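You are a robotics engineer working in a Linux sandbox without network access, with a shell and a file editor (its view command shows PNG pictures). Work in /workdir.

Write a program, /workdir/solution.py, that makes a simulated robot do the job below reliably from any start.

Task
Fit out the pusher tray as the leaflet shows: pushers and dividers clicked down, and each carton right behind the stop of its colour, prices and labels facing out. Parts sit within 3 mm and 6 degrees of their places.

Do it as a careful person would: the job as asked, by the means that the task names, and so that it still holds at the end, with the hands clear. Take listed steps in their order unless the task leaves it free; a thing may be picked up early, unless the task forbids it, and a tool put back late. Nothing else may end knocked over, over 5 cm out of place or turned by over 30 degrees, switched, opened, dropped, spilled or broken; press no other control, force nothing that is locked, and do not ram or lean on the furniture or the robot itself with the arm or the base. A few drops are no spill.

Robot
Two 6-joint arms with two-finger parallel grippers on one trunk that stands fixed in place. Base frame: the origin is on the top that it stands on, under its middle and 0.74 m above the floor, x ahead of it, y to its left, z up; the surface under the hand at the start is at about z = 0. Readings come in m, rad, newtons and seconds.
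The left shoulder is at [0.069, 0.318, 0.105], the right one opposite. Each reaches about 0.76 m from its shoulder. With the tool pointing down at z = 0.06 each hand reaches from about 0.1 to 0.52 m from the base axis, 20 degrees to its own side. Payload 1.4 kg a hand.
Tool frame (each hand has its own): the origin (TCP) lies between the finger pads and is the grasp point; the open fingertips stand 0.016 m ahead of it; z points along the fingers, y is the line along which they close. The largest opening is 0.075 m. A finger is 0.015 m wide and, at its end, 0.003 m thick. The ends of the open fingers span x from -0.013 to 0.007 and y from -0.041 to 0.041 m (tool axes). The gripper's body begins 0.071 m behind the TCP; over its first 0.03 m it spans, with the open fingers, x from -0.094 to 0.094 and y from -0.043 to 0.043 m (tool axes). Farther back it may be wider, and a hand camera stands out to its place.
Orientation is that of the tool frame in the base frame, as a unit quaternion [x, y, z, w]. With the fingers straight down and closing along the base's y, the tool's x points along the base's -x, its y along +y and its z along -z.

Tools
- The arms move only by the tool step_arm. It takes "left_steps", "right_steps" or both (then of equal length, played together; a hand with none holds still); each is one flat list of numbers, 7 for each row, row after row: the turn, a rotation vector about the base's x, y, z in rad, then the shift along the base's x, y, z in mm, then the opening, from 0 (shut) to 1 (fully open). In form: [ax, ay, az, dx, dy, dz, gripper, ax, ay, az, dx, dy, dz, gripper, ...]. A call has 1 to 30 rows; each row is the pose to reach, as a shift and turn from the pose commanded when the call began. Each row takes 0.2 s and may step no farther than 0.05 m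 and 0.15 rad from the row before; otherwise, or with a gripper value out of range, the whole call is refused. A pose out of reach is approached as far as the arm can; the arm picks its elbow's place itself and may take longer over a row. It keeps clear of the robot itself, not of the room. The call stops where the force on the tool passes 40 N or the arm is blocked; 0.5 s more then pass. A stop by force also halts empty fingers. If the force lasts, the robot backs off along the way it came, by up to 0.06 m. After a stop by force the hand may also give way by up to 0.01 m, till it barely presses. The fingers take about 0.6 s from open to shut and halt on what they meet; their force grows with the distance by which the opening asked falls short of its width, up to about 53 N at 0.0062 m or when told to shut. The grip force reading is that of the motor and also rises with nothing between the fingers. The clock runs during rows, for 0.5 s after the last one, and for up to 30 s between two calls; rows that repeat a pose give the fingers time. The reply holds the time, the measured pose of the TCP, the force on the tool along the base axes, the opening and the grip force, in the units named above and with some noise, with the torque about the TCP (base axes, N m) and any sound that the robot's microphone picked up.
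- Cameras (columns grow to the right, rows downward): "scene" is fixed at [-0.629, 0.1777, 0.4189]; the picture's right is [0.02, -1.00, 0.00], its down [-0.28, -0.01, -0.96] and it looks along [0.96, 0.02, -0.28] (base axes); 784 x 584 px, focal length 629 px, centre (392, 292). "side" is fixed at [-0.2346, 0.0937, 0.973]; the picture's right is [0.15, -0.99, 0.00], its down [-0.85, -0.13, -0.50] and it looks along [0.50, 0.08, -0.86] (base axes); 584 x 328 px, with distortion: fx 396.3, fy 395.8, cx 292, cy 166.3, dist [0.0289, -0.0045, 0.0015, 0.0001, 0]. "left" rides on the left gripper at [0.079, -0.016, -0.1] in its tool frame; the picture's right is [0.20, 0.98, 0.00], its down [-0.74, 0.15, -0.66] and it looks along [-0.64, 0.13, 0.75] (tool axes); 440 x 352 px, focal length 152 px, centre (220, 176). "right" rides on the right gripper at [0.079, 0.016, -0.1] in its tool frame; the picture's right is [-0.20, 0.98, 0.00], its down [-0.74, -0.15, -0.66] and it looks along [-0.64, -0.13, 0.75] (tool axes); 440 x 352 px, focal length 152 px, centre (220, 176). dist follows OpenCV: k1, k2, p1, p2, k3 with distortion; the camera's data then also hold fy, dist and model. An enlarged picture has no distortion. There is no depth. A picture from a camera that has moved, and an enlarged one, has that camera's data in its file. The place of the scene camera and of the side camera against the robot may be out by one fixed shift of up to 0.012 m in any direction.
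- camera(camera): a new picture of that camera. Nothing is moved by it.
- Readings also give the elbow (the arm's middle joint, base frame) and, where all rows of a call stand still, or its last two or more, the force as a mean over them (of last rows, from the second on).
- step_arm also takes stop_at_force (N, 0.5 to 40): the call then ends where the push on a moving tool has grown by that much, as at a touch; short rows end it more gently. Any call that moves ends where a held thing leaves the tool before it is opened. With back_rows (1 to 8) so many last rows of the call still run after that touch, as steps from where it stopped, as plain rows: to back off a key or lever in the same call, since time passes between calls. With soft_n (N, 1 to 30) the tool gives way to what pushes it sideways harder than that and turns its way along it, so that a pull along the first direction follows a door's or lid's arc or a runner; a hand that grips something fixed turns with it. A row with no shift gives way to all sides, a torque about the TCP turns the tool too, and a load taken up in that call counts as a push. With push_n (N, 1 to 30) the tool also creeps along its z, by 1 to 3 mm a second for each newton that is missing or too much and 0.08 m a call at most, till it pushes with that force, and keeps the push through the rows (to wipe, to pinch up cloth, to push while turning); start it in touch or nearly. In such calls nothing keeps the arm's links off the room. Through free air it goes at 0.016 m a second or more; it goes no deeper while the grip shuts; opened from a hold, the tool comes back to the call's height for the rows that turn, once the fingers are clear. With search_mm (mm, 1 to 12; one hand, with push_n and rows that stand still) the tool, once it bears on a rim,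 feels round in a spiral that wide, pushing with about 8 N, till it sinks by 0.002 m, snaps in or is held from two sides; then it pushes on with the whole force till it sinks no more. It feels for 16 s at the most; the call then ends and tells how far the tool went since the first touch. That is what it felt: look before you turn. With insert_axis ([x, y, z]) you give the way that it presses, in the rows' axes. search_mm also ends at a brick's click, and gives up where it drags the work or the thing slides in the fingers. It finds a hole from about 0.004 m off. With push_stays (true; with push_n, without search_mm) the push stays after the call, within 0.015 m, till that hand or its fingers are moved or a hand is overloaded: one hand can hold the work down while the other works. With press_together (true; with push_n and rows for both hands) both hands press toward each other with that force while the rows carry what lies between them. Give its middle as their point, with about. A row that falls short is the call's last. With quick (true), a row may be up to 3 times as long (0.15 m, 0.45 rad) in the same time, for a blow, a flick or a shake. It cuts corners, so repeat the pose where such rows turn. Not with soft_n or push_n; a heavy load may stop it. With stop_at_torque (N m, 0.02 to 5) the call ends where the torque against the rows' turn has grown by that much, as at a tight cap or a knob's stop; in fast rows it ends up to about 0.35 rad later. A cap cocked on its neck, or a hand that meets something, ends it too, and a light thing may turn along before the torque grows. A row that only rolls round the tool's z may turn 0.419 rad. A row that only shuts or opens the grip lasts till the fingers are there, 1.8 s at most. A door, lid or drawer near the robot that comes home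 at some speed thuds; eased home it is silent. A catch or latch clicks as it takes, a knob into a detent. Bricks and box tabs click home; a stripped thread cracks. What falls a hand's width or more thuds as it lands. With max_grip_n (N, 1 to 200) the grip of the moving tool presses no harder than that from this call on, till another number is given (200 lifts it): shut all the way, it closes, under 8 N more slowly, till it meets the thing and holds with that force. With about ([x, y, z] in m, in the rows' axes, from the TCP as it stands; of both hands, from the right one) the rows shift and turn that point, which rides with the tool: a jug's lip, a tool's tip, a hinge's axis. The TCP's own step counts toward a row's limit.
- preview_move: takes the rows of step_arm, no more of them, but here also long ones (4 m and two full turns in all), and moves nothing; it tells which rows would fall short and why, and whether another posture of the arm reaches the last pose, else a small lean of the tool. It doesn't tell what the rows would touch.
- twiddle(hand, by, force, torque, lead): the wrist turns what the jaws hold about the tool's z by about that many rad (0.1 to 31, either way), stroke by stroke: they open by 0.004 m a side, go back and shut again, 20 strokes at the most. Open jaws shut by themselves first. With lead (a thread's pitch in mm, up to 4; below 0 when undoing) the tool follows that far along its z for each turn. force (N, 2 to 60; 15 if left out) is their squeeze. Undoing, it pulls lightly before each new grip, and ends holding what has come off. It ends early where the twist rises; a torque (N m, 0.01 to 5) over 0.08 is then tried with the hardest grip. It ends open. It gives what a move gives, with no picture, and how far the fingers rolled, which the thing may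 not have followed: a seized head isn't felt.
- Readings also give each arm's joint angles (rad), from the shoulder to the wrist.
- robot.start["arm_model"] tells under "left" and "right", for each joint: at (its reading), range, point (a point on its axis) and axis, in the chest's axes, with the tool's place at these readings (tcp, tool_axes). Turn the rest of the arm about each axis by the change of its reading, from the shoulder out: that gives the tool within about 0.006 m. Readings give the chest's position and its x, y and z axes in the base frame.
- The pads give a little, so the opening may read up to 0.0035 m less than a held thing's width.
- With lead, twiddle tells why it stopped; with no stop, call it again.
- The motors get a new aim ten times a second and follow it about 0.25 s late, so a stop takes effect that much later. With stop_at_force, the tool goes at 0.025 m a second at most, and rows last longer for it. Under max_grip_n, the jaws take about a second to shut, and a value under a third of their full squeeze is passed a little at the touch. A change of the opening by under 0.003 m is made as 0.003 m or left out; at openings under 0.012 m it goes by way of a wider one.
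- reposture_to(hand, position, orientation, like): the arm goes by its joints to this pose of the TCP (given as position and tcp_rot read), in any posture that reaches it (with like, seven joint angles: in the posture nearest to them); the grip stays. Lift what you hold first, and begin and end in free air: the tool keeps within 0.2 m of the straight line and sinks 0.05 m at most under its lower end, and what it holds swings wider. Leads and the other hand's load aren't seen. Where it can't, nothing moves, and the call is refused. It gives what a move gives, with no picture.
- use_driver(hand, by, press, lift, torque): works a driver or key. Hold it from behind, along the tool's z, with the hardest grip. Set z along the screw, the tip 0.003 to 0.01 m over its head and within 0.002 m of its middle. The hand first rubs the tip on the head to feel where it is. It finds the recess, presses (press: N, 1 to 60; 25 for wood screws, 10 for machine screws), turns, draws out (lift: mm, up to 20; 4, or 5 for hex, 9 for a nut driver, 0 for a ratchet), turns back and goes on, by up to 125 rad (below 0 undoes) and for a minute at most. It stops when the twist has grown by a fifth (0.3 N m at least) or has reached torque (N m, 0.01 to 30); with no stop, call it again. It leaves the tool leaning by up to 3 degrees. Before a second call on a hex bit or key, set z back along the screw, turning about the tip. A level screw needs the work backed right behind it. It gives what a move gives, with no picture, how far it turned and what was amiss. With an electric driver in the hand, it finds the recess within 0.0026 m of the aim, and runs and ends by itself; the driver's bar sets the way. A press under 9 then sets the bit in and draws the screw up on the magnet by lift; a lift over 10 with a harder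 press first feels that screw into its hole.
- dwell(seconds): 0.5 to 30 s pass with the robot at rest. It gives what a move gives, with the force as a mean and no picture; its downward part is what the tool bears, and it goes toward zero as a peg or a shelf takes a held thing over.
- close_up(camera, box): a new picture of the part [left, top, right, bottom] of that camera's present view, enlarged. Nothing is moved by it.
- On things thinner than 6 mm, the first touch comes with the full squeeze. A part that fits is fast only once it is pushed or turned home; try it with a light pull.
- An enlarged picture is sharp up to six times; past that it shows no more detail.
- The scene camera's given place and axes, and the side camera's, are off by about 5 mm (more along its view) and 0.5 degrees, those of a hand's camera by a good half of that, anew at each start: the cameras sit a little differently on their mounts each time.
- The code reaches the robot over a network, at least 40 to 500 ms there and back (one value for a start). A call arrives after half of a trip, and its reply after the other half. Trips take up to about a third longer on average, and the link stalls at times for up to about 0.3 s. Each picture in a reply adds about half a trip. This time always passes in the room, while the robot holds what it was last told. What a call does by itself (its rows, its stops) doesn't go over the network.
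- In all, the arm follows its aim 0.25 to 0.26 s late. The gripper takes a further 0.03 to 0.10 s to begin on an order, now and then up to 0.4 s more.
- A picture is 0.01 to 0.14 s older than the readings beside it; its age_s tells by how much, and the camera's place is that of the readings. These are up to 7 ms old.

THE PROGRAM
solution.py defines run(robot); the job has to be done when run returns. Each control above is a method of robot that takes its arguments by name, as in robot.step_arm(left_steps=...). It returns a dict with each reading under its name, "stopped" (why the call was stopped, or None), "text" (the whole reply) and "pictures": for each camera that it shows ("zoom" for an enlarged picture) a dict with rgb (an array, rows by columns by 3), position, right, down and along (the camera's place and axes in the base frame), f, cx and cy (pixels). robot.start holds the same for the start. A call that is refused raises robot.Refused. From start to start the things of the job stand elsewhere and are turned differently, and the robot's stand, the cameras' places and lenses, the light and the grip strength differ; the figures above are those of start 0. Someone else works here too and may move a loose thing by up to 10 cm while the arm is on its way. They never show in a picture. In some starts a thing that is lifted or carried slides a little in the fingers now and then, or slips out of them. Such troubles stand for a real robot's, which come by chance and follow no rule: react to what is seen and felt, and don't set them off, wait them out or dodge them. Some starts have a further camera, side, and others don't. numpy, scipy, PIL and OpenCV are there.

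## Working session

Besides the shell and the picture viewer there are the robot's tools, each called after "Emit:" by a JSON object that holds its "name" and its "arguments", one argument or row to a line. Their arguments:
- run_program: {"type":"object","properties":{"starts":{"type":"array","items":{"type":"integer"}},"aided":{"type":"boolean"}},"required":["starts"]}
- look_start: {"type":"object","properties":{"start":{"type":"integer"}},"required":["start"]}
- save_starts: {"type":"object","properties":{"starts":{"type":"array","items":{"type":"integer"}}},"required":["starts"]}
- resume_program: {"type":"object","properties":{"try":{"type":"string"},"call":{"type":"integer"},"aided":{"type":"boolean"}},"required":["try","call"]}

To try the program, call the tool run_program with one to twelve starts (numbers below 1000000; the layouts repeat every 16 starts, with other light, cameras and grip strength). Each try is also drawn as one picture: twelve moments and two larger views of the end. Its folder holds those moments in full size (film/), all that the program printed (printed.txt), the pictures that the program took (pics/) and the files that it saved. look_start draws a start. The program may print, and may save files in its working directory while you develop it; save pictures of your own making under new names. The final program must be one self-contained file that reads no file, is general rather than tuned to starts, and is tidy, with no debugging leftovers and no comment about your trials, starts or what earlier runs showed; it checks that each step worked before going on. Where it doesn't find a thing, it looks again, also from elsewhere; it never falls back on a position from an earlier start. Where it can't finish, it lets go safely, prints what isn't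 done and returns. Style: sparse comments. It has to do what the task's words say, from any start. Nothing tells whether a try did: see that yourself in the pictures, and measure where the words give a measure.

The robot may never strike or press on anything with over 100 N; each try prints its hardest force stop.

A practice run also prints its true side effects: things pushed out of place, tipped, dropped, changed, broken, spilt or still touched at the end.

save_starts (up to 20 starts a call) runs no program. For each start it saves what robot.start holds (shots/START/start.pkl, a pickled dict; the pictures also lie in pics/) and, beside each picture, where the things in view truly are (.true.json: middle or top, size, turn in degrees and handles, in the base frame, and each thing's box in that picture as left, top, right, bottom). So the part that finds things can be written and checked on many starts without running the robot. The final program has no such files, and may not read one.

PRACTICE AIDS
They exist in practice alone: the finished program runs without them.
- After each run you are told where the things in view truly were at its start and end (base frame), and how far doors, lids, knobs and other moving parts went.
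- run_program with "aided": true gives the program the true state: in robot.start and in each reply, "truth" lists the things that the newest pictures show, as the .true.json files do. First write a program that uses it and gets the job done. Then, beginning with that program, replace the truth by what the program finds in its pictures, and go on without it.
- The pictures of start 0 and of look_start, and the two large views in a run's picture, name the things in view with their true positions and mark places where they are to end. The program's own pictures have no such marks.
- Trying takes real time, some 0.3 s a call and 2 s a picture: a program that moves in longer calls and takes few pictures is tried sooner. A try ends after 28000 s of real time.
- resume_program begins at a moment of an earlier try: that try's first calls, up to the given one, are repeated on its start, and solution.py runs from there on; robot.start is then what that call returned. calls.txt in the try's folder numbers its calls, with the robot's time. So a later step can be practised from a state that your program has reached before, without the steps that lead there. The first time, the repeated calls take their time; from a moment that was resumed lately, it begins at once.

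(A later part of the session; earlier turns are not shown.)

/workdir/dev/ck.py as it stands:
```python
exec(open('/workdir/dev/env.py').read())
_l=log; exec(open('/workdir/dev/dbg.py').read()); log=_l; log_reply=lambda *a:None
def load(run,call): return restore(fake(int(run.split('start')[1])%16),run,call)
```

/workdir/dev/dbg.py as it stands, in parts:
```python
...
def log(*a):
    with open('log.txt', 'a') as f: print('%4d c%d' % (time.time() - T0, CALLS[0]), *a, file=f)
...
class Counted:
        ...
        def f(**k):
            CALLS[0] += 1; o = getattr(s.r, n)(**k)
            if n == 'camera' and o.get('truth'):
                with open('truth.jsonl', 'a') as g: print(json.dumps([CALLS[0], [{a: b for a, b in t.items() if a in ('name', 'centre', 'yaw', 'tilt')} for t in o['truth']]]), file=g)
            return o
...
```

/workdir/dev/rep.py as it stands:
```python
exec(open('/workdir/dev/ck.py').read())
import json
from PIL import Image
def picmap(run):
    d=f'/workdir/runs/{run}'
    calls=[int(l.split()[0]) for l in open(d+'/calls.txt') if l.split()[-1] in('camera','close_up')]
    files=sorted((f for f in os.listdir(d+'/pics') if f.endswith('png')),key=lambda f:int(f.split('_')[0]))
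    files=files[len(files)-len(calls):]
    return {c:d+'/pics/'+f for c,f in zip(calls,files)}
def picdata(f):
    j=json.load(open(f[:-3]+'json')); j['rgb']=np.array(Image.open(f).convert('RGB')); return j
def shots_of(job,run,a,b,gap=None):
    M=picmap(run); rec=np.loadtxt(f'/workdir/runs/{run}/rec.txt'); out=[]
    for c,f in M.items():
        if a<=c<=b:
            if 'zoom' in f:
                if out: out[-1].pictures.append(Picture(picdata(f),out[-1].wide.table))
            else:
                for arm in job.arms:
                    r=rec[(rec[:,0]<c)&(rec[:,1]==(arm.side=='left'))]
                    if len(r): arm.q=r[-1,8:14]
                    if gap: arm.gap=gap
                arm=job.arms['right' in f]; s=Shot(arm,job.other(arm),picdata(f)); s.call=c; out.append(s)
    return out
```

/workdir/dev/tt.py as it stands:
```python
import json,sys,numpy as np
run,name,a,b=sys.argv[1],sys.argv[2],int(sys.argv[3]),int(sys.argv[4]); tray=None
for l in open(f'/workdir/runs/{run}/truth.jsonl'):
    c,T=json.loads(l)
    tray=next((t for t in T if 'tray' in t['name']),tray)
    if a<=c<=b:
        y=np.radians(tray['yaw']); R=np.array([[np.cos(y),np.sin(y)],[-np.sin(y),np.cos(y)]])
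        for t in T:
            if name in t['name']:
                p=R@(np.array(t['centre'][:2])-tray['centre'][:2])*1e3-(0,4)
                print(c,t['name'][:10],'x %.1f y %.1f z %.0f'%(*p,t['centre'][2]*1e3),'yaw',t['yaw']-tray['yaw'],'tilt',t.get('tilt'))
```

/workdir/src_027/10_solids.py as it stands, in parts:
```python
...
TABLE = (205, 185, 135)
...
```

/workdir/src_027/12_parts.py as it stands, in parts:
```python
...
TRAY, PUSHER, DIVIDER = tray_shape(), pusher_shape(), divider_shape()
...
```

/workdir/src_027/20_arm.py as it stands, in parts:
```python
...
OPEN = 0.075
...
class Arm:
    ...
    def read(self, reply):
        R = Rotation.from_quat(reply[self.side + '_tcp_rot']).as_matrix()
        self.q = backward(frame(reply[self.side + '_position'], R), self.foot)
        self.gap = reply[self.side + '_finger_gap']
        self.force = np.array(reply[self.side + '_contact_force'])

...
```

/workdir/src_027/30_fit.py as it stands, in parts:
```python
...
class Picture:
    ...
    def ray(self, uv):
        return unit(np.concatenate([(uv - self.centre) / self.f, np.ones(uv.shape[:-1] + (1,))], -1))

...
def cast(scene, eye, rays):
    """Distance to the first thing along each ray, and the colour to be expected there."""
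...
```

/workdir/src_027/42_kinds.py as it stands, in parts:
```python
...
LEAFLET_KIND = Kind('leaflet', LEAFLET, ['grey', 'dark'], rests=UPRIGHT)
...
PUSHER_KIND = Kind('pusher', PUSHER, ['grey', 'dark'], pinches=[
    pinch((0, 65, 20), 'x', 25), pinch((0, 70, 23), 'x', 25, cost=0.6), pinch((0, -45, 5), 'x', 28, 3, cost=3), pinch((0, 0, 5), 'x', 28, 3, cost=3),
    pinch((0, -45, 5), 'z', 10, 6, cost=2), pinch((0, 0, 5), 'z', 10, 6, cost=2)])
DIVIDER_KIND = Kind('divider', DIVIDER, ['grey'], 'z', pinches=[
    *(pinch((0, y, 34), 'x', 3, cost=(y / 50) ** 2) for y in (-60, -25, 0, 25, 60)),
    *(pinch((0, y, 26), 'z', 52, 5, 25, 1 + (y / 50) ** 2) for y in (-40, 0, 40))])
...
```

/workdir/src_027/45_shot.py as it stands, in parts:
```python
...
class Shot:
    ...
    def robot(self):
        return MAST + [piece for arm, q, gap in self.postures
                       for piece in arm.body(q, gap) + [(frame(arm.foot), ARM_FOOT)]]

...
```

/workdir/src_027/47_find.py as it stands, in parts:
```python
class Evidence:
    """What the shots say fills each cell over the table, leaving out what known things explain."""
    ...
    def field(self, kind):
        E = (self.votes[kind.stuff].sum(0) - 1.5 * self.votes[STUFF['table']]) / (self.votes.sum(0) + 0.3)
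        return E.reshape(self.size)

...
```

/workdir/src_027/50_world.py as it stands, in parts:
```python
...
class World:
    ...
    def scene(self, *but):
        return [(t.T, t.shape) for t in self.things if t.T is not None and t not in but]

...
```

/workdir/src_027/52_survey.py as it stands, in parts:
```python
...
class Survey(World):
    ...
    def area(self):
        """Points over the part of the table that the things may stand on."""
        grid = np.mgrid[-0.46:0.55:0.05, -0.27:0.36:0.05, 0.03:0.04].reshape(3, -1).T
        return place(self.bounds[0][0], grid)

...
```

```bash
cd /workdir; python3 - <<'E'
import json
L=[json.loads(l) for l in open('/workdir/runs/027_start53/truth.jsonl')]
seen={}
for c,ts in L:
    if c>150: break
    for t in ts:
        k=(t['name'],round(t['centre'][0],2),round(t['centre'][1],2)); seen.setdefault(k,[t.get('yaw'),[]])[1].append(c)
for k,v in sorted(seen.items()): print(k,v[0],len(v[1]), v[1] if 'divider' in k[0] else '')
E
cat > dev/t61.py <<'E'
exec(open('/workdir/dev/rep.py').read())
r=sys.argv[1]; c=sorted(int(f[:-4]) for f in os.listdir(f'/workdir/runs/{r}/ck'))[1]
job=load(r,c)
shots=[s for s in shots_of(job,r,1,c,OPEN) if len(s.pictures)==3]
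P=job.area(); known=[(job.tray.T,TRAY)]
ev=Evidence(shots,known+job.bounds[:1],P)
ims=[]
for kind in (DIVIDER_KIND,PUSHER_KIND,LEAFLET_KIND):
    E=ev.field(kind); ims.append(np.hstack([E[...,k] for k in (0,3,6)]))
im=((np.vstack(ims).clip(-1,1)+1)*127).astype('u1')
cv2.imwrite('/tmp/a.png',cv2.resize(im,None,fx=2,fy=2,interpolation=cv2.INTER_NEAREST)); print(ev.origin,ev.size,len(shots))
E
python3 dev/t61.py 027_start53
```

```text
('blue lane stop', 0.2, 0.52) -74.0 39 
('fish spice carton', 0.11, 0.01) -94.0 39 
('green lane stop', 0.17, 0.6) -74.0 39 
('hot spice carton', 0.22, 0.03) -60.0 39 
('leaflet', 0.59, 0.22) -90.0 3 
('pusher paddle', 0.18, -0.16) None 27 
('pusher paddle', 0.4, 0.01) None 19 
('pusher paddle', 0.43, 0.09) None 13 
('pusher track', 0.21, -0.13) 145.0 39 
('pusher track', 0.36, 0.01) -90.0 39 
('pusher track', 0.39, 0.08) -78.0 39 
('red lane stop', 0.22, 0.45) -74.0 39 
('shelf divider', 0.37, 0.4) -90.0 39 [4, 7, 10, 13, 16, 19, 22, 26, 29, 32, 35, 38, 42, 45, 49, 53, 58, 63, 67, 71, 75, 79, 84, 88, 92, 97, 101, 105, 109, 114, 118, 122, 126, 130, 134, 138, 142, 146, 149]
('shelf divider', 0.37, 0.45) -88.0 39 [4, 7, 10, 13, 16, 19, 22, 26, 29, 32, 35, 38, 42, 45, 49, 53, 58, 63, 67, 71, 75, 79, 84, 88, 92, 97, 101, 105, 109, 114, 118, 122, 126, 130, 134, 138, 142, 146, 149]
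('shelf divider', 0.38, 0.49) -87.0 39 [4, 7, 10, 13, 16, 19, 22, 26, 29, 32, 35, 38, 42, 45, 49, 53, 58, 63, 67, 71, 75, 79, 84, 88, 92, 97, 101, 105, 109, 114, 118, 122, 126, 130, 134, 138, 142, 146, 149]
('shelf divider', 0.48, 0.54) -89.0 39 [4, 7, 10, 13, 16, 19, 22, 26, 29, 32, 35, 38, 42, 45, 49, 53, 58, 63, 67, 71, 75, 79, 84, 88, 92, 97, 101, 105, 109, 114, 118, 122, 126, 130, 134, 138, 142, 146, 149]
('shelf tray', 0.24, 0.25) -97.0 39 
('stew spice carton', 0.08, 0.16) -20.0 39 
('stop holder', 0.2, 0.52) -74.0 16 
[-0.2 -0.5  0. ] [200 270  13] 24
```

View /tmp/a.png

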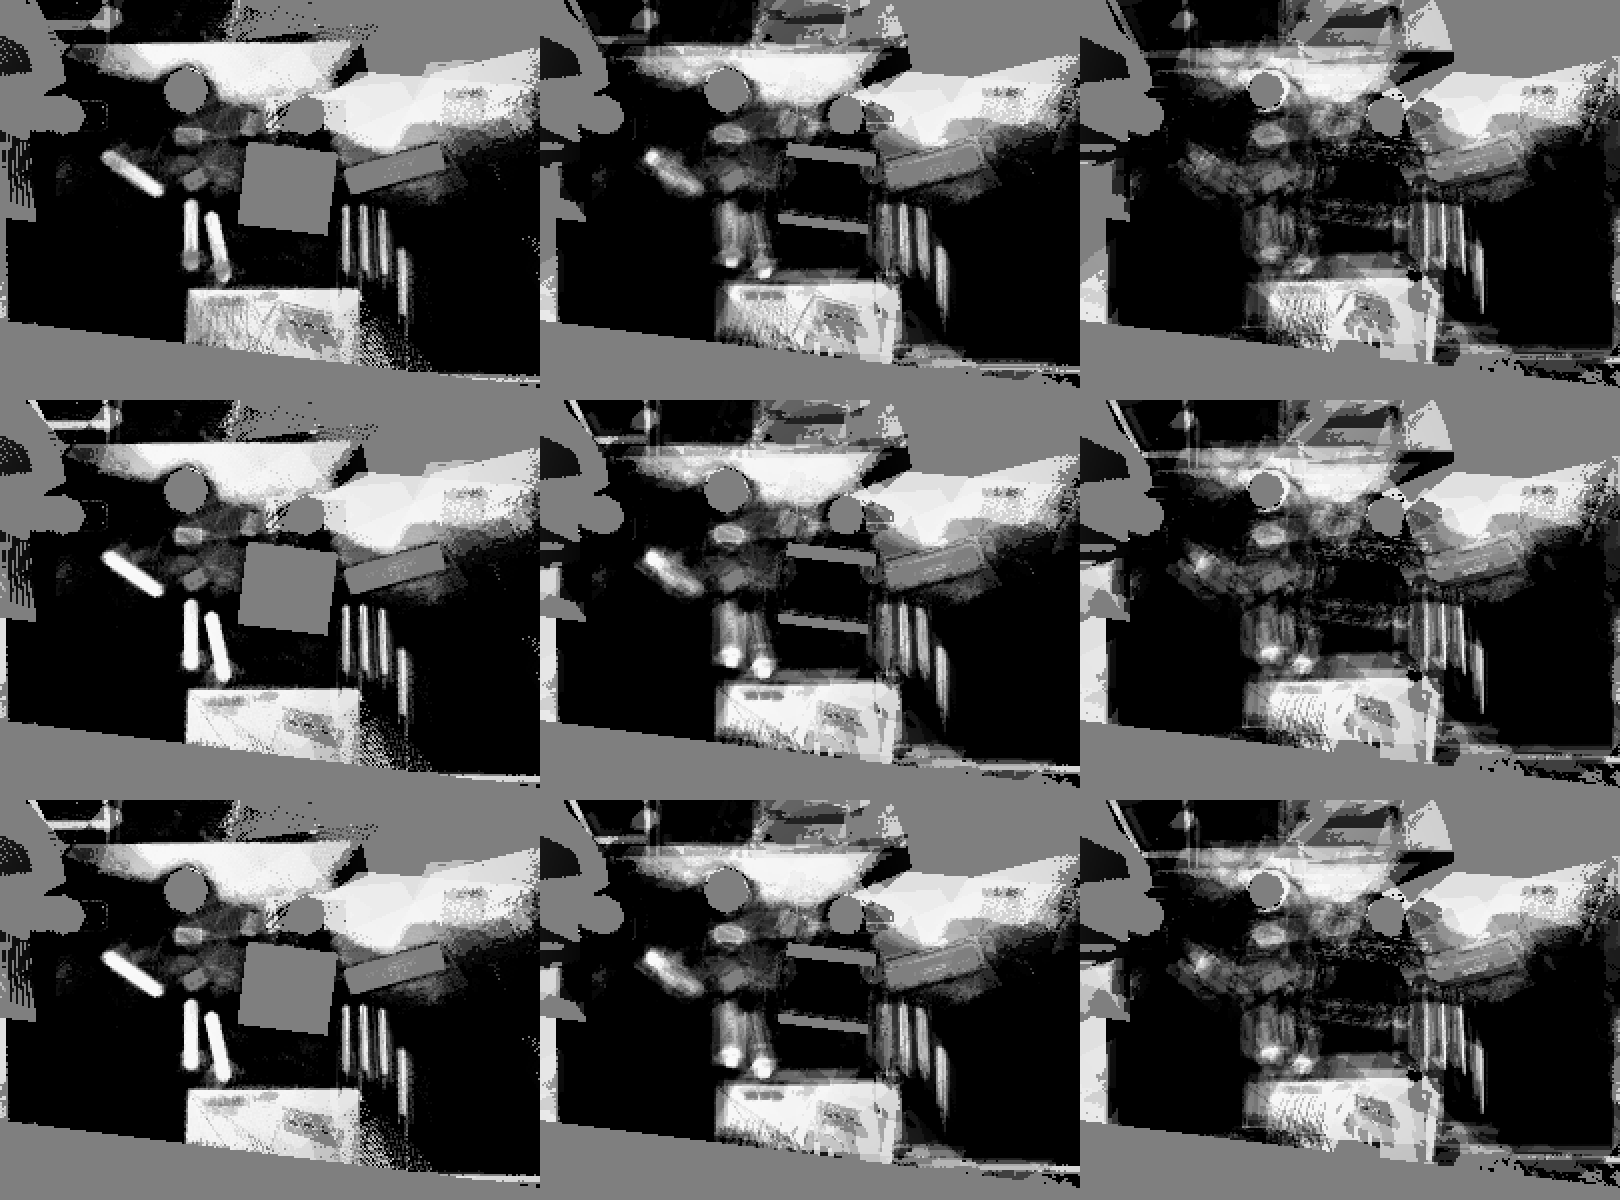

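```bash
cd /workdir; cat > dev/t62.py <<'E'
exec(open('/workdir/dev/rep.py').read())
np.set_printoptions(precision=2)
for r in sys.argv[1:]:
    c=sorted(int(f[:-4]) for f in os.listdir(f'/workdir/runs/{r}/ck'))[1]
    job=load(r,c)
    shots=[s for s in shots_of(job,r,1,min(c,150),OPEN) if len(s.pictures)==3]
    P=job.area(); tree=cKDTree(P[:,:2])
    for arm in job.arms:
        A=[]
        for s in shots:
            if s.arm is not arm: continue
            pic=s.wide; grid=np.stack(np.meshgrid(*(np.arange(2,n,4) for n in pic.size)),-1).reshape(-1,2)
            C=s.C; rays=pic.ray(grid)@C[:3,:3].T
            d,rgb=cast(job.scene()+job.bounds+s.robot(),C[:3,3],rays); X=C[:3,3]+d[:,None]*rays
            ok=(np.abs(X[:,2])<1e-3)&(tree.query(X[:,:2])[0]<0.04)&(d<.6)&(X[:,0]>-0.05)
            c_=cv2.GaussianBlur(pic.rgb,(0,0),.7)[grid[ok,1],grid[ok,0]]; rr,g,b=np.log(c_+4).T
            A.append(np.c_[g-np.log(TABLE[1]),g-b+1.5*(rr-g)])
        A=np.vstack(A); out=[]
        for lo in (-1.0,-.8,-.6,-.45,-.3,-.15,0):
            m=(A[:,0]>lo)&(A[:,0]<lo+.18); out.append('%.2f/%.2f(%2d%%)'%(*np.percentile(A[m,1],(50,20)),100*m.mean()) if m.sum()>30 else '      -       ')
        print(r,arm.side[0],*out)
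E
python3 dev/t62.py $(cd runs; ls -d 027_* 026_*)
```

```text
026_start37 l 0.59/0.50( 1%) 0.54/0.46( 2%) 0.50/0.46( 4%) 0.49/0.45( 6%) 0.48/0.45(12%) 0.47/0.45(27%) 0.44/0.42(33%)
026_start37 r 0.53/0.46( 0%) 0.59/0.51( 1%) 0.55/0.50( 4%) 0.53/0.49( 7%) 0.51/0.48(15%) 0.47/0.45(40%) 0.45/0.42(40%)
026_start41 l 0.54/0.48( 0%) 0.55/0.48( 1%) 0.56/0.51( 4%) 0.53/0.50( 9%) 0.51/0.49(19%) 0.49/0.48(29%) 0.47/0.45(42%)
026_start41 r 0.54/0.47( 0%) 0.54/0.48( 1%) 0.54/0.51( 5%) 0.53/0.49( 8%) 0.50/0.47(14%) 0.47/0.45(43%) 0.45/0.41(38%)
026_start47 l 0.58/0.51( 1%) 0.54/0.49( 1%) 0.53/0.49( 4%) 0.53/0.50( 9%) 0.52/0.50(15%) 0.49/0.48(29%) 0.46/0.45(27%)
026_start47 r 0.52/0.46( 0%) 0.51/0.46( 0%) 0.51/0.45( 1%) 0.50/0.48( 4%) 0.49/0.47(11%) 0.46/0.44(33%) 0.43/0.40(56%)
026_start48 l 0.53/0.48( 1%) 0.58/0.47( 3%) 0.57/0.49( 6%) 0.52/0.47( 9%) 0.49/0.46(18%) 0.47/0.44(27%) 0.45/0.43(36%)
026_start48 r 0.53/0.45( 0%) 0.55/0.47( 0%) 0.56/0.50( 3%) 0.54/0.50( 7%) 0.49/0.47(18%) 0.46/0.44(44%) 0.44/0.42(39%)
026_start52 l 0.53/0.42( 0%) 0.54/0.46( 2%) 0.50/0.46( 4%) 0.49/0.46( 7%) 0.48/0.46(16%) 0.47/0.45(32%) 0.45/0.43(27%)
026_start52 r 0.53/0.48( 0%) 0.55/0.50( 2%) 0.53/0.49( 3%) 0.51/0.48( 4%) 0.50/0.47(12%) 0.48/0.46(45%) 0.45/0.42(41%)
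027_start49 l 0.55/0.45( 0%) 0.56/0.49( 2%) 0.52/0.47( 4%) 0.50/0.46( 7%) 0.48/0.45(14%) 0.46/0.44(28%) 0.45/0.43(33%)
027_start49 r 0.55/0.49( 0%) 0.55/0.47( 0%) 0.56/0.50( 2%) 0.54/0.51( 4%) 0.50/0.48( 9%) 0.46/0.45(27%) 0.44/0.42(55%)
027_start50 l 0.52/0.47( 0%) 0.52/0.47( 2%) 0.50/0.45( 4%) 0.49/0.46( 7%) 0.49/0.47(14%) 0.48/0.46(30%) 0.46/0.43(34%)
027_start50 r 0.50/0.44( 0%) 0.50/0.46( 1%) 0.51/0.48( 4%) 0.50/0.47( 6%) 0.51/0.48(12%) 0.49/0.47(44%) 0.46/0.43(44%)
027_start51 l 0.59/0.52( 0%) 0.58/0.50( 1%) 0.58/0.52( 4%) 0.55/0.51( 7%) 0.53/0.50(11%) 0.50/0.48(27%) 0.48/0.46(38%)
027_start51 r 0.54/0.45( 0%) 0.58/0.50( 1%) 0.56/0.52( 4%) 0.53/0.50( 8%) 0.51/0.49(14%) 0.48/0.46(37%) 0.45/0.43(36%)
027_start53 l 0.56/0.48( 0%) 0.58/0.49( 1%) 0.55/0.48( 3%) 0.54/0.46( 5%) 0.53/0.48( 6%) 0.51/0.48(11%) 0.48/0.46(27%)
027_start53 r 0.56/0.49( 0%) 0.59/0.54( 1%) 0.56/0.51( 3%) 0.53/0.50( 6%) 0.51/0.48(14%) 0.47/0.46(36%) 0.44/0.41(48%)
027_start54 l 0.57/0.47( 0%) 0.55/0.47( 1%) 0.53/0.49( 3%) 0.50/0.46( 5%) 0.47/0.44(11%) 0.46/0.44(29%) 0.44/0.42(32%)
027_start54 r 0.51/0.40( 0%) 0.54/0.48( 1%) 0.56/0.51( 3%) 0.53/0.50( 6%) 0.49/0.46(11%) 0.46/0.45(35%) 0.44/0.42(44%)
027_start55 l 0.54/0.47( 0%) 0.56/0.50( 1%) 0.54/0.50( 4%) 0.51/0.48( 7%) 0.49/0.47(20%) 0.47/0.44(30%) 0.44/0.40(32%)
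027_start55 r 0.54/0.48( 0%) 0.54/0.49( 2%) 0.54/0.51( 4%) 0.53/0.50( 6%) 0.50/0.48(19%) 0.48/0.46(25%) 0.46/0.43(38%)
027_start56 l 0.57/0.46( 1%) 0.54/0.47( 2%) 0.50/0.46( 4%) 0.50/0.46( 7%) 0.49/0.46(14%) 0.47/0.45(31%) 0.45/0.43(27%)
027_start56 r 0.59/0.44( 0%) 0.49/0.39( 0%) 0.57/0.52( 3%) 0.54/0.49( 3%) 0.52/0.48( 8%) 0.48/0.47(33%) 0.45/0.43(57%)
027_start58 l 0.54/0.46( 1%) 0.55/0.48( 2%) 0.50/0.45( 3%) 0.49/0.45( 7%) 0.47/0.45(12%) 0.45/0.43(23%) 0.44/0.42(24%)
027_start58 r 0.56/0.52( 0%) 0.56/0.49( 2%) 0.55/0.52( 8%) 0.53/0.50(14%) 0.49/0.46(19%) 0.46/0.43(40%) 0.44/0.41(26%)
027_start63 l 0.56/0.46( 1%) 0.54/0.45( 2%) 0.52/0.46( 4%) 0.51/0.45( 7%) 0.48/0.44(14%) 0.46/0.43(28%) 0.44/0.40(21%)
027_start63 r 0.58/0.46( 0%) 0.57/0.49( 0%) 0.59/0.51( 2%) 0.54/0.50( 3%) 0.50/0.47(10%) 0.45/0.43(38%) 0.44/0.42(50%)
```

```bash
cd /workdir; cat > dev/t63.py <<'E'
exec(open('/workdir/dev/rep.py').read())
r=sys.argv[1]; c=sorted(int(f[:-4]) for f in os.listdir(f'/workdir/runs/{r}/ck'))[1]
job=load(r,c)
shots=[s for s in shots_of(job,r,1,min(c,150),OPEN) if len(s.pictures)==3]
pal=np.array([(0,0,0),(205,185,135),(200,200,255),(80,0,120),(255,128,0),(255,0,0),(0,255,0),(0,0,255)],'u1')
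print([s.arm.side[0] for s in shots], shots[-1].wide.table, shots[0].wide.table)
rows=[np.hstack([s.wide.raw,pal[s.wide.stuff]]) for s in shots[12::2]]
cv2.imwrite('/tmp/a.png',np.vstack([np.hstack(rows[i:i+2]) for i in (0,2,4)])[...,::-1])
E
python3 dev/t63.py 027_start53
```

```text
['r', 'r', 'r', 'r', 'r', 'r', 'r', 'r', 'r', 'r', 'r', 'r', 'l', 'l', 'l', 'l', 'l', 'l', 'l', 'l', 'l', 'l', 'l', 'l'] [218.  194.  150.5] [210. 184. 146.]
```

View /tmp/a.png

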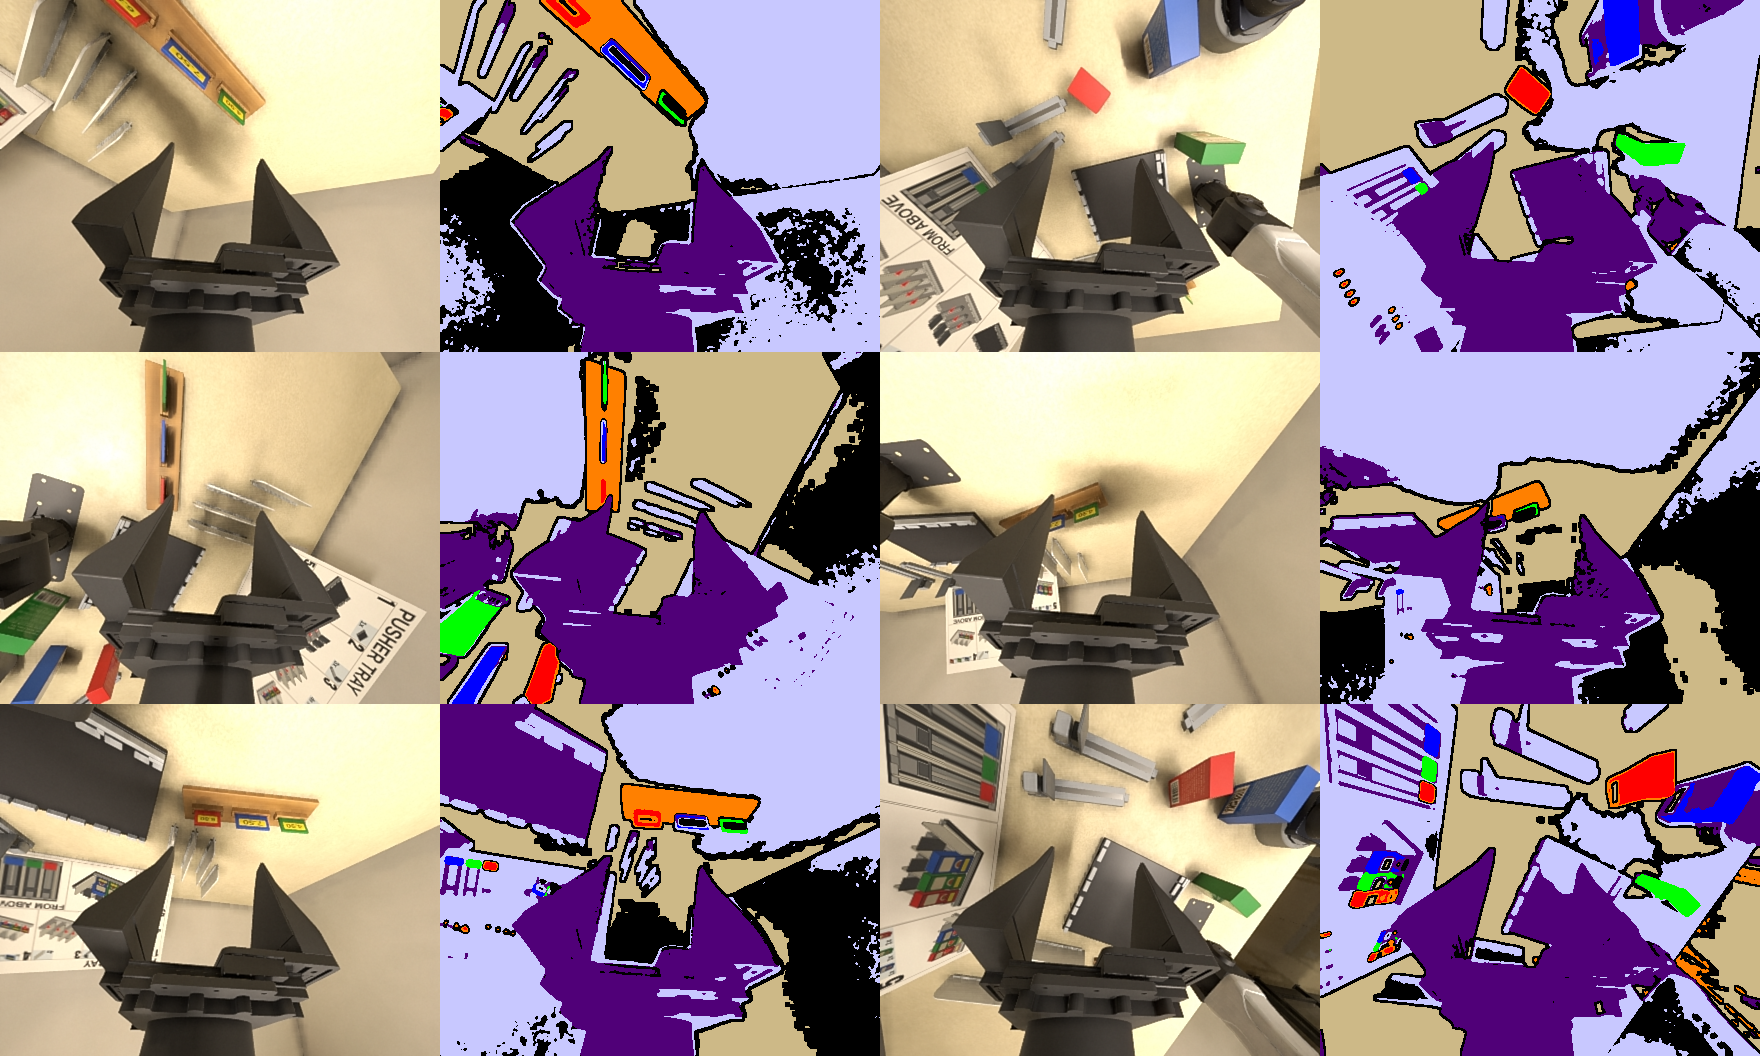

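```bash
cd /workdir; grep -v "tray \(left\|right\)\|settle\|creep\|bear\| CK" runs/027_start51/log.txt | awk '{c=substr($2,2)+0} c>150 && c<520' | cut -c1-170; python3 dev/tt.py 027_start51 track 165 450 | awk 'NR%6==1' | cut -c1-200
```

```text
 330 c157 find 1 divider ('0.52', 386, array([580.5, 227.9,   7.7]), array([ 1. ,  0. , -0.1]))
 330 c157 refine leaflet [ 1.   1.1  0.   0.   0.  -0.3] 9
 331 c157 refine stop holder [-1.3  1.   0.   0.   0.  -0.3] 9
 331 c157 refine red carton [-0.4  0.7  0.   0.  -0.  -0.4] 18.0
 331 c157 refine green carton [-0.1  0.   0.   0.   0.  -0.3] 15.3
 332 c157 refine blue carton [-0.   0.2  0.   0.   0.   0.1] 7.9
 332 c157 refine red stop [-0.2  1.2  0.   0.   0.   1.7] 9.9
 332 c157 refine green stop [-0.   0.1  0.   0.   0.  -0.4] 11.5
 332 c157 refine blue stop [ 0.3  0.1  0.   0.   0.  -2.6] 13.1
 332 c157 refine pusher [0.  0.4 0.  0.  0.  0.6] 9
 333 c157 refine pusher [ 0.   0.4  0.   0.   0.  -0.1] 9
 333 c157 refine pusher [-0.4 -0.1  0.   0.   0.   0.2] 9
 333 c157 refine divider [1.3 0.9 0.  0.  0.  0. ] 9
 333 c157 refine divider [-1.8 -3.   0.   0.   0.  -0.1] 9
 333 c157 refine divider [-0.4 -1.   0.   0.   0.  -0.9] 9
 334 c157 refine divider [-0.  -0.7 -0.  -0.1  0.   0. ] 9
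 334 c157 STEP pusher [142.5 -70.5   0. ] 0.8 l[0,63,28 w25 t15] 0
 343 c161    confirm pusher 0.89 145 [-0.4  1.2  6.9  0.5 -0.4  0.2]
 343 c161    review red carton 0.17 24 4.5
 343 c161    review pusher 0.19 24 9.4
 358 c165    shut gap 25.3 [ 0.2  0.7 -0.6]
 369 c169    grip 0.85 198 [ 0.3  0.8 -0.3 -0.2  0.6 -0. ] gap 25.1
 369 c169 STEP pusher held 0.2 l[-1,63,28 w25 t14] 0
 376 c171 DROP pusher [362.4  73.3 103.9]
 378 c172 TROUBLE dropped on purpose
 423 c201    review pusher 0.63 195 2.6
 429 c201 find 0 pusher ('0.43', 350, array([371.9,  85.2,  18.8]), array([ 1., -0., -0.]))
 454 c207 find 1 pusher ('0.38', 215, array([371.3,  87.9,  18.2]), array([ 1., -0., -0.]))
 474 c213 find 2 pusher ('0.39', 225, array([370.6,  87.2,  17.6]), array([ 1., -0.,  0.]))
 497 c219 find 3 pusher ('0.40', 227, array([361. ,  94.1,  16.7]), array([ 1. , -0. ,  0.1]))
 581 c271    review green carton 0.58 123 0.9
 581 c271    review blue carton 0.70 95 0.8
 581 c271    review pusher 0.77 219 1.7
 581 c271    review divider 0.77 231 1.8
 581 c271    review divider 0.36 190 1.3
 590 c271 find 0 pusher ('0.40', 316, array([370.8,  88.7,  17.2]), array([1., 0., 0.]))
 621 c277 find 1 pusher ('0.35', 232, array([371. ,  87.4,  17.2]), array([1., 0., 0.]))
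 646 c283 find 2 pusher ('0.38', 231, array([361.5,  95.2,  17.2]), array([1., 0., 0.]))
 670 c289 find 3 pusher ('0.35', 253, array([348.3, 103.5,  19.3]), array([ 1. , -0. ,  0.2]))
 794 c394    review stop holder 0.59 438 1.8
 794 c394    review red carton 0.70 121 2.7
 794 c394    review green carton 0.55 145 1.0
 794 c394    review blue carton 0.58 143 2.9
 794 c394    review red stop 0.47 72 2.5
 794 c394    review green stop 0.50 79 0.6
 794 c394    review blue stop 0.59 93 1.3
 794 c394    review pusher 0.56 265 2.9
 794 c394    review pusher 0.64 245 1.8
 794 c394    review divider 0.69 213 1.0
 794 c394    review divider 0.78 218 2.1
 794 c394    review divider 0.74 202 2.8
 795 c394    review divider 0.44 203 3.6
 803 c394 find 0 pusher ('0.35', 199, array([ 318.3, -550.4,   12.9]), array([0.9, 0. , 0.4]))
 833 c401 find 1 pusher ('0.27', 309, array([ 315.3, -549.8,   10.2]), array([0.8, 0. , 0.5]))
 860 c407 find 2 pusher ('0.17', 276, array([ 318.8, -547.2,    8.8]), array([0.8, 0.1, 0.5]))
 902 c413 find 3 pusher ('0.17', 313, array([ 300.3, -566.4,    6.1]), array([-0.7, -0.1,  0.7]))
 902 c413 STEP pusher [ 291.  -264.2    0. ] 2.2 r[0,63,28 w25 t15] 0
 909 c417    confirm pusher 0.86 134 [-2.9 -1.1 -0.4  0.2 -0.4  0.3]
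 925 c423    shut gap 25.3 [ 0.3 -0.2  0.4]
 936 c427    grip 0.78 206 [ 1.6 -0.6  0.9  0.8  0.8  0.6] gap 25.3
 936 c427 STEP pusher held 0.7 r[1,62,24 w25 t14] 0
 948 c431    grip 0.79 182 [ 1.  -0.8 -0.3  0.2 -0.3  0.2] gap 25.3
 969 c435    grip 0.65 152 [17.7  0.2 -2.  -0.6 -8.6 -0.5] gap 25.1
 974 c436    reply right [-0.5 -0.6  3.8] stopped in row 5 (right hand): the arm was blocked; the commanded pose is now the measured one  
 974 c436 TROUBLE the right arm did not get to the end of its move
 979 c438 STEP pusher held 0.8 r[1,43,22 w25 t23] 0
 986 c442    grip 0.77 149 [ 1.2 -0.4 -1.2 -0.4 -1.3 -0. ] gap 25.1
1005 c446    grip 0.79 150 [ 0.2  0.2 -0.2 -0.4 -0.5  0. ] gap 25.1
1007 c447    reply right [-1.6 -1.2  3.7] stopped in row 4 (right hand): the arm was blocked; the commanded pose is now the measured one  
1007 c447 TROUBLE the right arm did not get to the end of its move
1013 c449 STEP pusher held 2.6 r[1,41,22 w25 t25] 0
1020 c453    grip 0.79 147 [-0.3 -0.2 -0.6 -0.3 -0.1 -0.1] gap 25.1
1039 c457    grip 0.72 93 [-0.2 -0.3  1.1  0.1 -1.1  0.1] gap 25.1
1060 c460    lower -0.001 [-1.8 -1.6  8. ] [-0.2  0.8  0.4] [ 0.8 -0.3  2.5] set()
1074 c464    grip 0.75 122 [-0.3  0.2 -0.2 -0.1 -1.9  0.3] gap 25.1
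1108 c468    lower -0.001 [-0.2  0.4 12.1] [-1.2  1.   0.5] [ 0.8 -1.3  4.7] set()
1126 c472    grip 0.75 100 [-3.1 -0.2  1.7 -0.  -0.7 -0.2] gap 25.1
1143 c474    lower -0.001 [-1.8  0.4 11.9] [-0.4  1.5  0.1] [2.8 2.  7.4] set()
1161 c478    grip 0.70 102 [-0.8  0.   0.5 -0.  -0.2 -0. ] gap 25.1
1168 c479    lower -0.001 [-0.6  0.6 13.8] [-0.7  0.9  0.2] [-0.4 -1.   6. ] set()
1194 c484    grip 0.71 106 [-0.2 -0.   0.1 -0.   0.1  0. ] gap 25.1
1202 c485    lower -0.001 [-1.4  0.4 11.6] [-0.5  1.8  0.2] [ 0.1 -2.8  5.5] set()
1220 c489    grip 0.69 106 [-0.6  0.4  0.6  0.1  0.1 -0.1] gap 25.1
1247 c492    lower -0.001 [-1.1 -0.  13.2] [-0.6  1.   0.5] [ 1.2 -0.1  7. ] set()
1267 c496    grip 0.70 108 [ 0.  -0.1  0.2  0.1  0.3  0. ] gap 25.1
1291 c499    lower -0.001 [-0.4 -0.2 12. ] [-0.5  1.3  0.3] [2.5 0.1 7.3] set()
1307 c503    grip 0.68 108 [ 0.9 -0.  -0.6  0.   0.   0.1] gap 25.1
1322 c505    lower -0.001 [ 0.2 -0.4 12.2] [-0.6  1.1  0.8] [ 1.2 -2.4  6.2] set()
1331 c507 TROUBLE the pusher does not go in
1340 c509 STEP pusher held 4.8 r[1,46,22 w25 t29] 0
1351 c513    grip 0.71 112 [ 0.7 -0.1 -0.9  0.1 -0.2 -0.1] gap 25.1
1361 c516    grip 0.75 142 [-0.8  0.2 -0.4 -0.3  0.   0. ] gap 25.1
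1376 c518    lower -0.001 [-0.8 -0.6 13.4] [-0.4  0.6  0.1] [3.7 0.2 7.3] set()
168 pusher tra x -24.3 y 153.1 z 17 yaw 252.0 tilt 0
182 pusher tra x -24.3 y 153.1 z 17 yaw 252.0 tilt 0
191 pusher tra x -24.3 y 153.1 z 17 yaw 252.0 tilt 0
199 pusher tra x -24.3 y 153.1 z 17 yaw 252.0 tilt 0
206 pusher tra x -24.3 y 153.1 z 17 yaw 252.0 tilt 0
212 pusher tra x -24.3 y 153.1 z 17 yaw 252.0 tilt 0
218 pusher tra x -24.3 y 153.1 z 17 yaw 252.0 tilt 0
226 pusher tra x -24.3 y 153.1 z 17 yaw 252.0 tilt 0
234 pusher tra x -24.3 y 153.1 z 17 yaw 252.0 tilt 0
242 pusher tra x -24.3 y 153.1 z 17 yaw 252.0 tilt 0
252 pusher tra x -24.3 y 153.1 z 17 yaw 252.0 tilt 0
261 pusher tra x -24.3 y 153.1 z 17 yaw 252.0 tilt 0
269 pusher tra x -24.3 y 153.1 z 17 yaw 252.0 tilt 0
276 pusher tra x -24.3 y 153.1 z 17 yaw 252.0 tilt 0
282 pusher tra x -24.3 y 153.1 z 17 yaw 252.0 tilt 0
288 pusher tra x -24.3 y 153.1 z 17 yaw 252.0 tilt 0
296 pusher tra x -24.3 y 153.1 z 17 yaw 252.0 tilt 0
304 pusher tra x -24.3 y 153.1 z 17 yaw 252.0 tilt 0
312 pusher tra x -24.3 y 153.1 z 17 yaw 252.0 tilt 0
321 pusher tra x -24.3 y 153.1 z 17 yaw 252.0 tilt 0
329 pusher tra x -24.3 y 153.1 z 17 yaw 252.0 tilt 0
337 pusher tra x -24.3 y 153.1 z 17 yaw 252.0 tilt 0
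346 pusher tra x -24.3 y 153.1 z 17 yaw 252.0 tilt 0
354 pusher tra x -24.3 y 153.1 z 17 yaw 252.0 tilt 0
362 pusher tra x -24.3 y 153.1 z 17 yaw 252.0 tilt 0
371 pusher tra x -24.3 y 153.1 z 17 yaw 252.0 tilt 0
379 pusher tra x -24.3 y 153.1 z 17 yaw 252.0 tilt 0
387 pusher tra x -24.3 y 153.1 z 17 yaw 252.0 tilt 0
397 pusher tra x -24.3 y 153.1 z 17 yaw 252.0 tilt 0
403 pusher tra x -24.3 y 153.1 z 17 yaw 252.0 tilt 0
409 pusher tra x -24.3 y 153.1 z 17 yaw 252.0 tilt 0
416 pusher tra x -24.3 y 153.1 z 17 yaw 252.0 tilt 0
430 pusher tra x -24.3 y 153.1 z 17 yaw 252.0 tilt 0
441 pusher tra x -24.3 y 153.1 z 17 yaw 252.0 tilt 0
```

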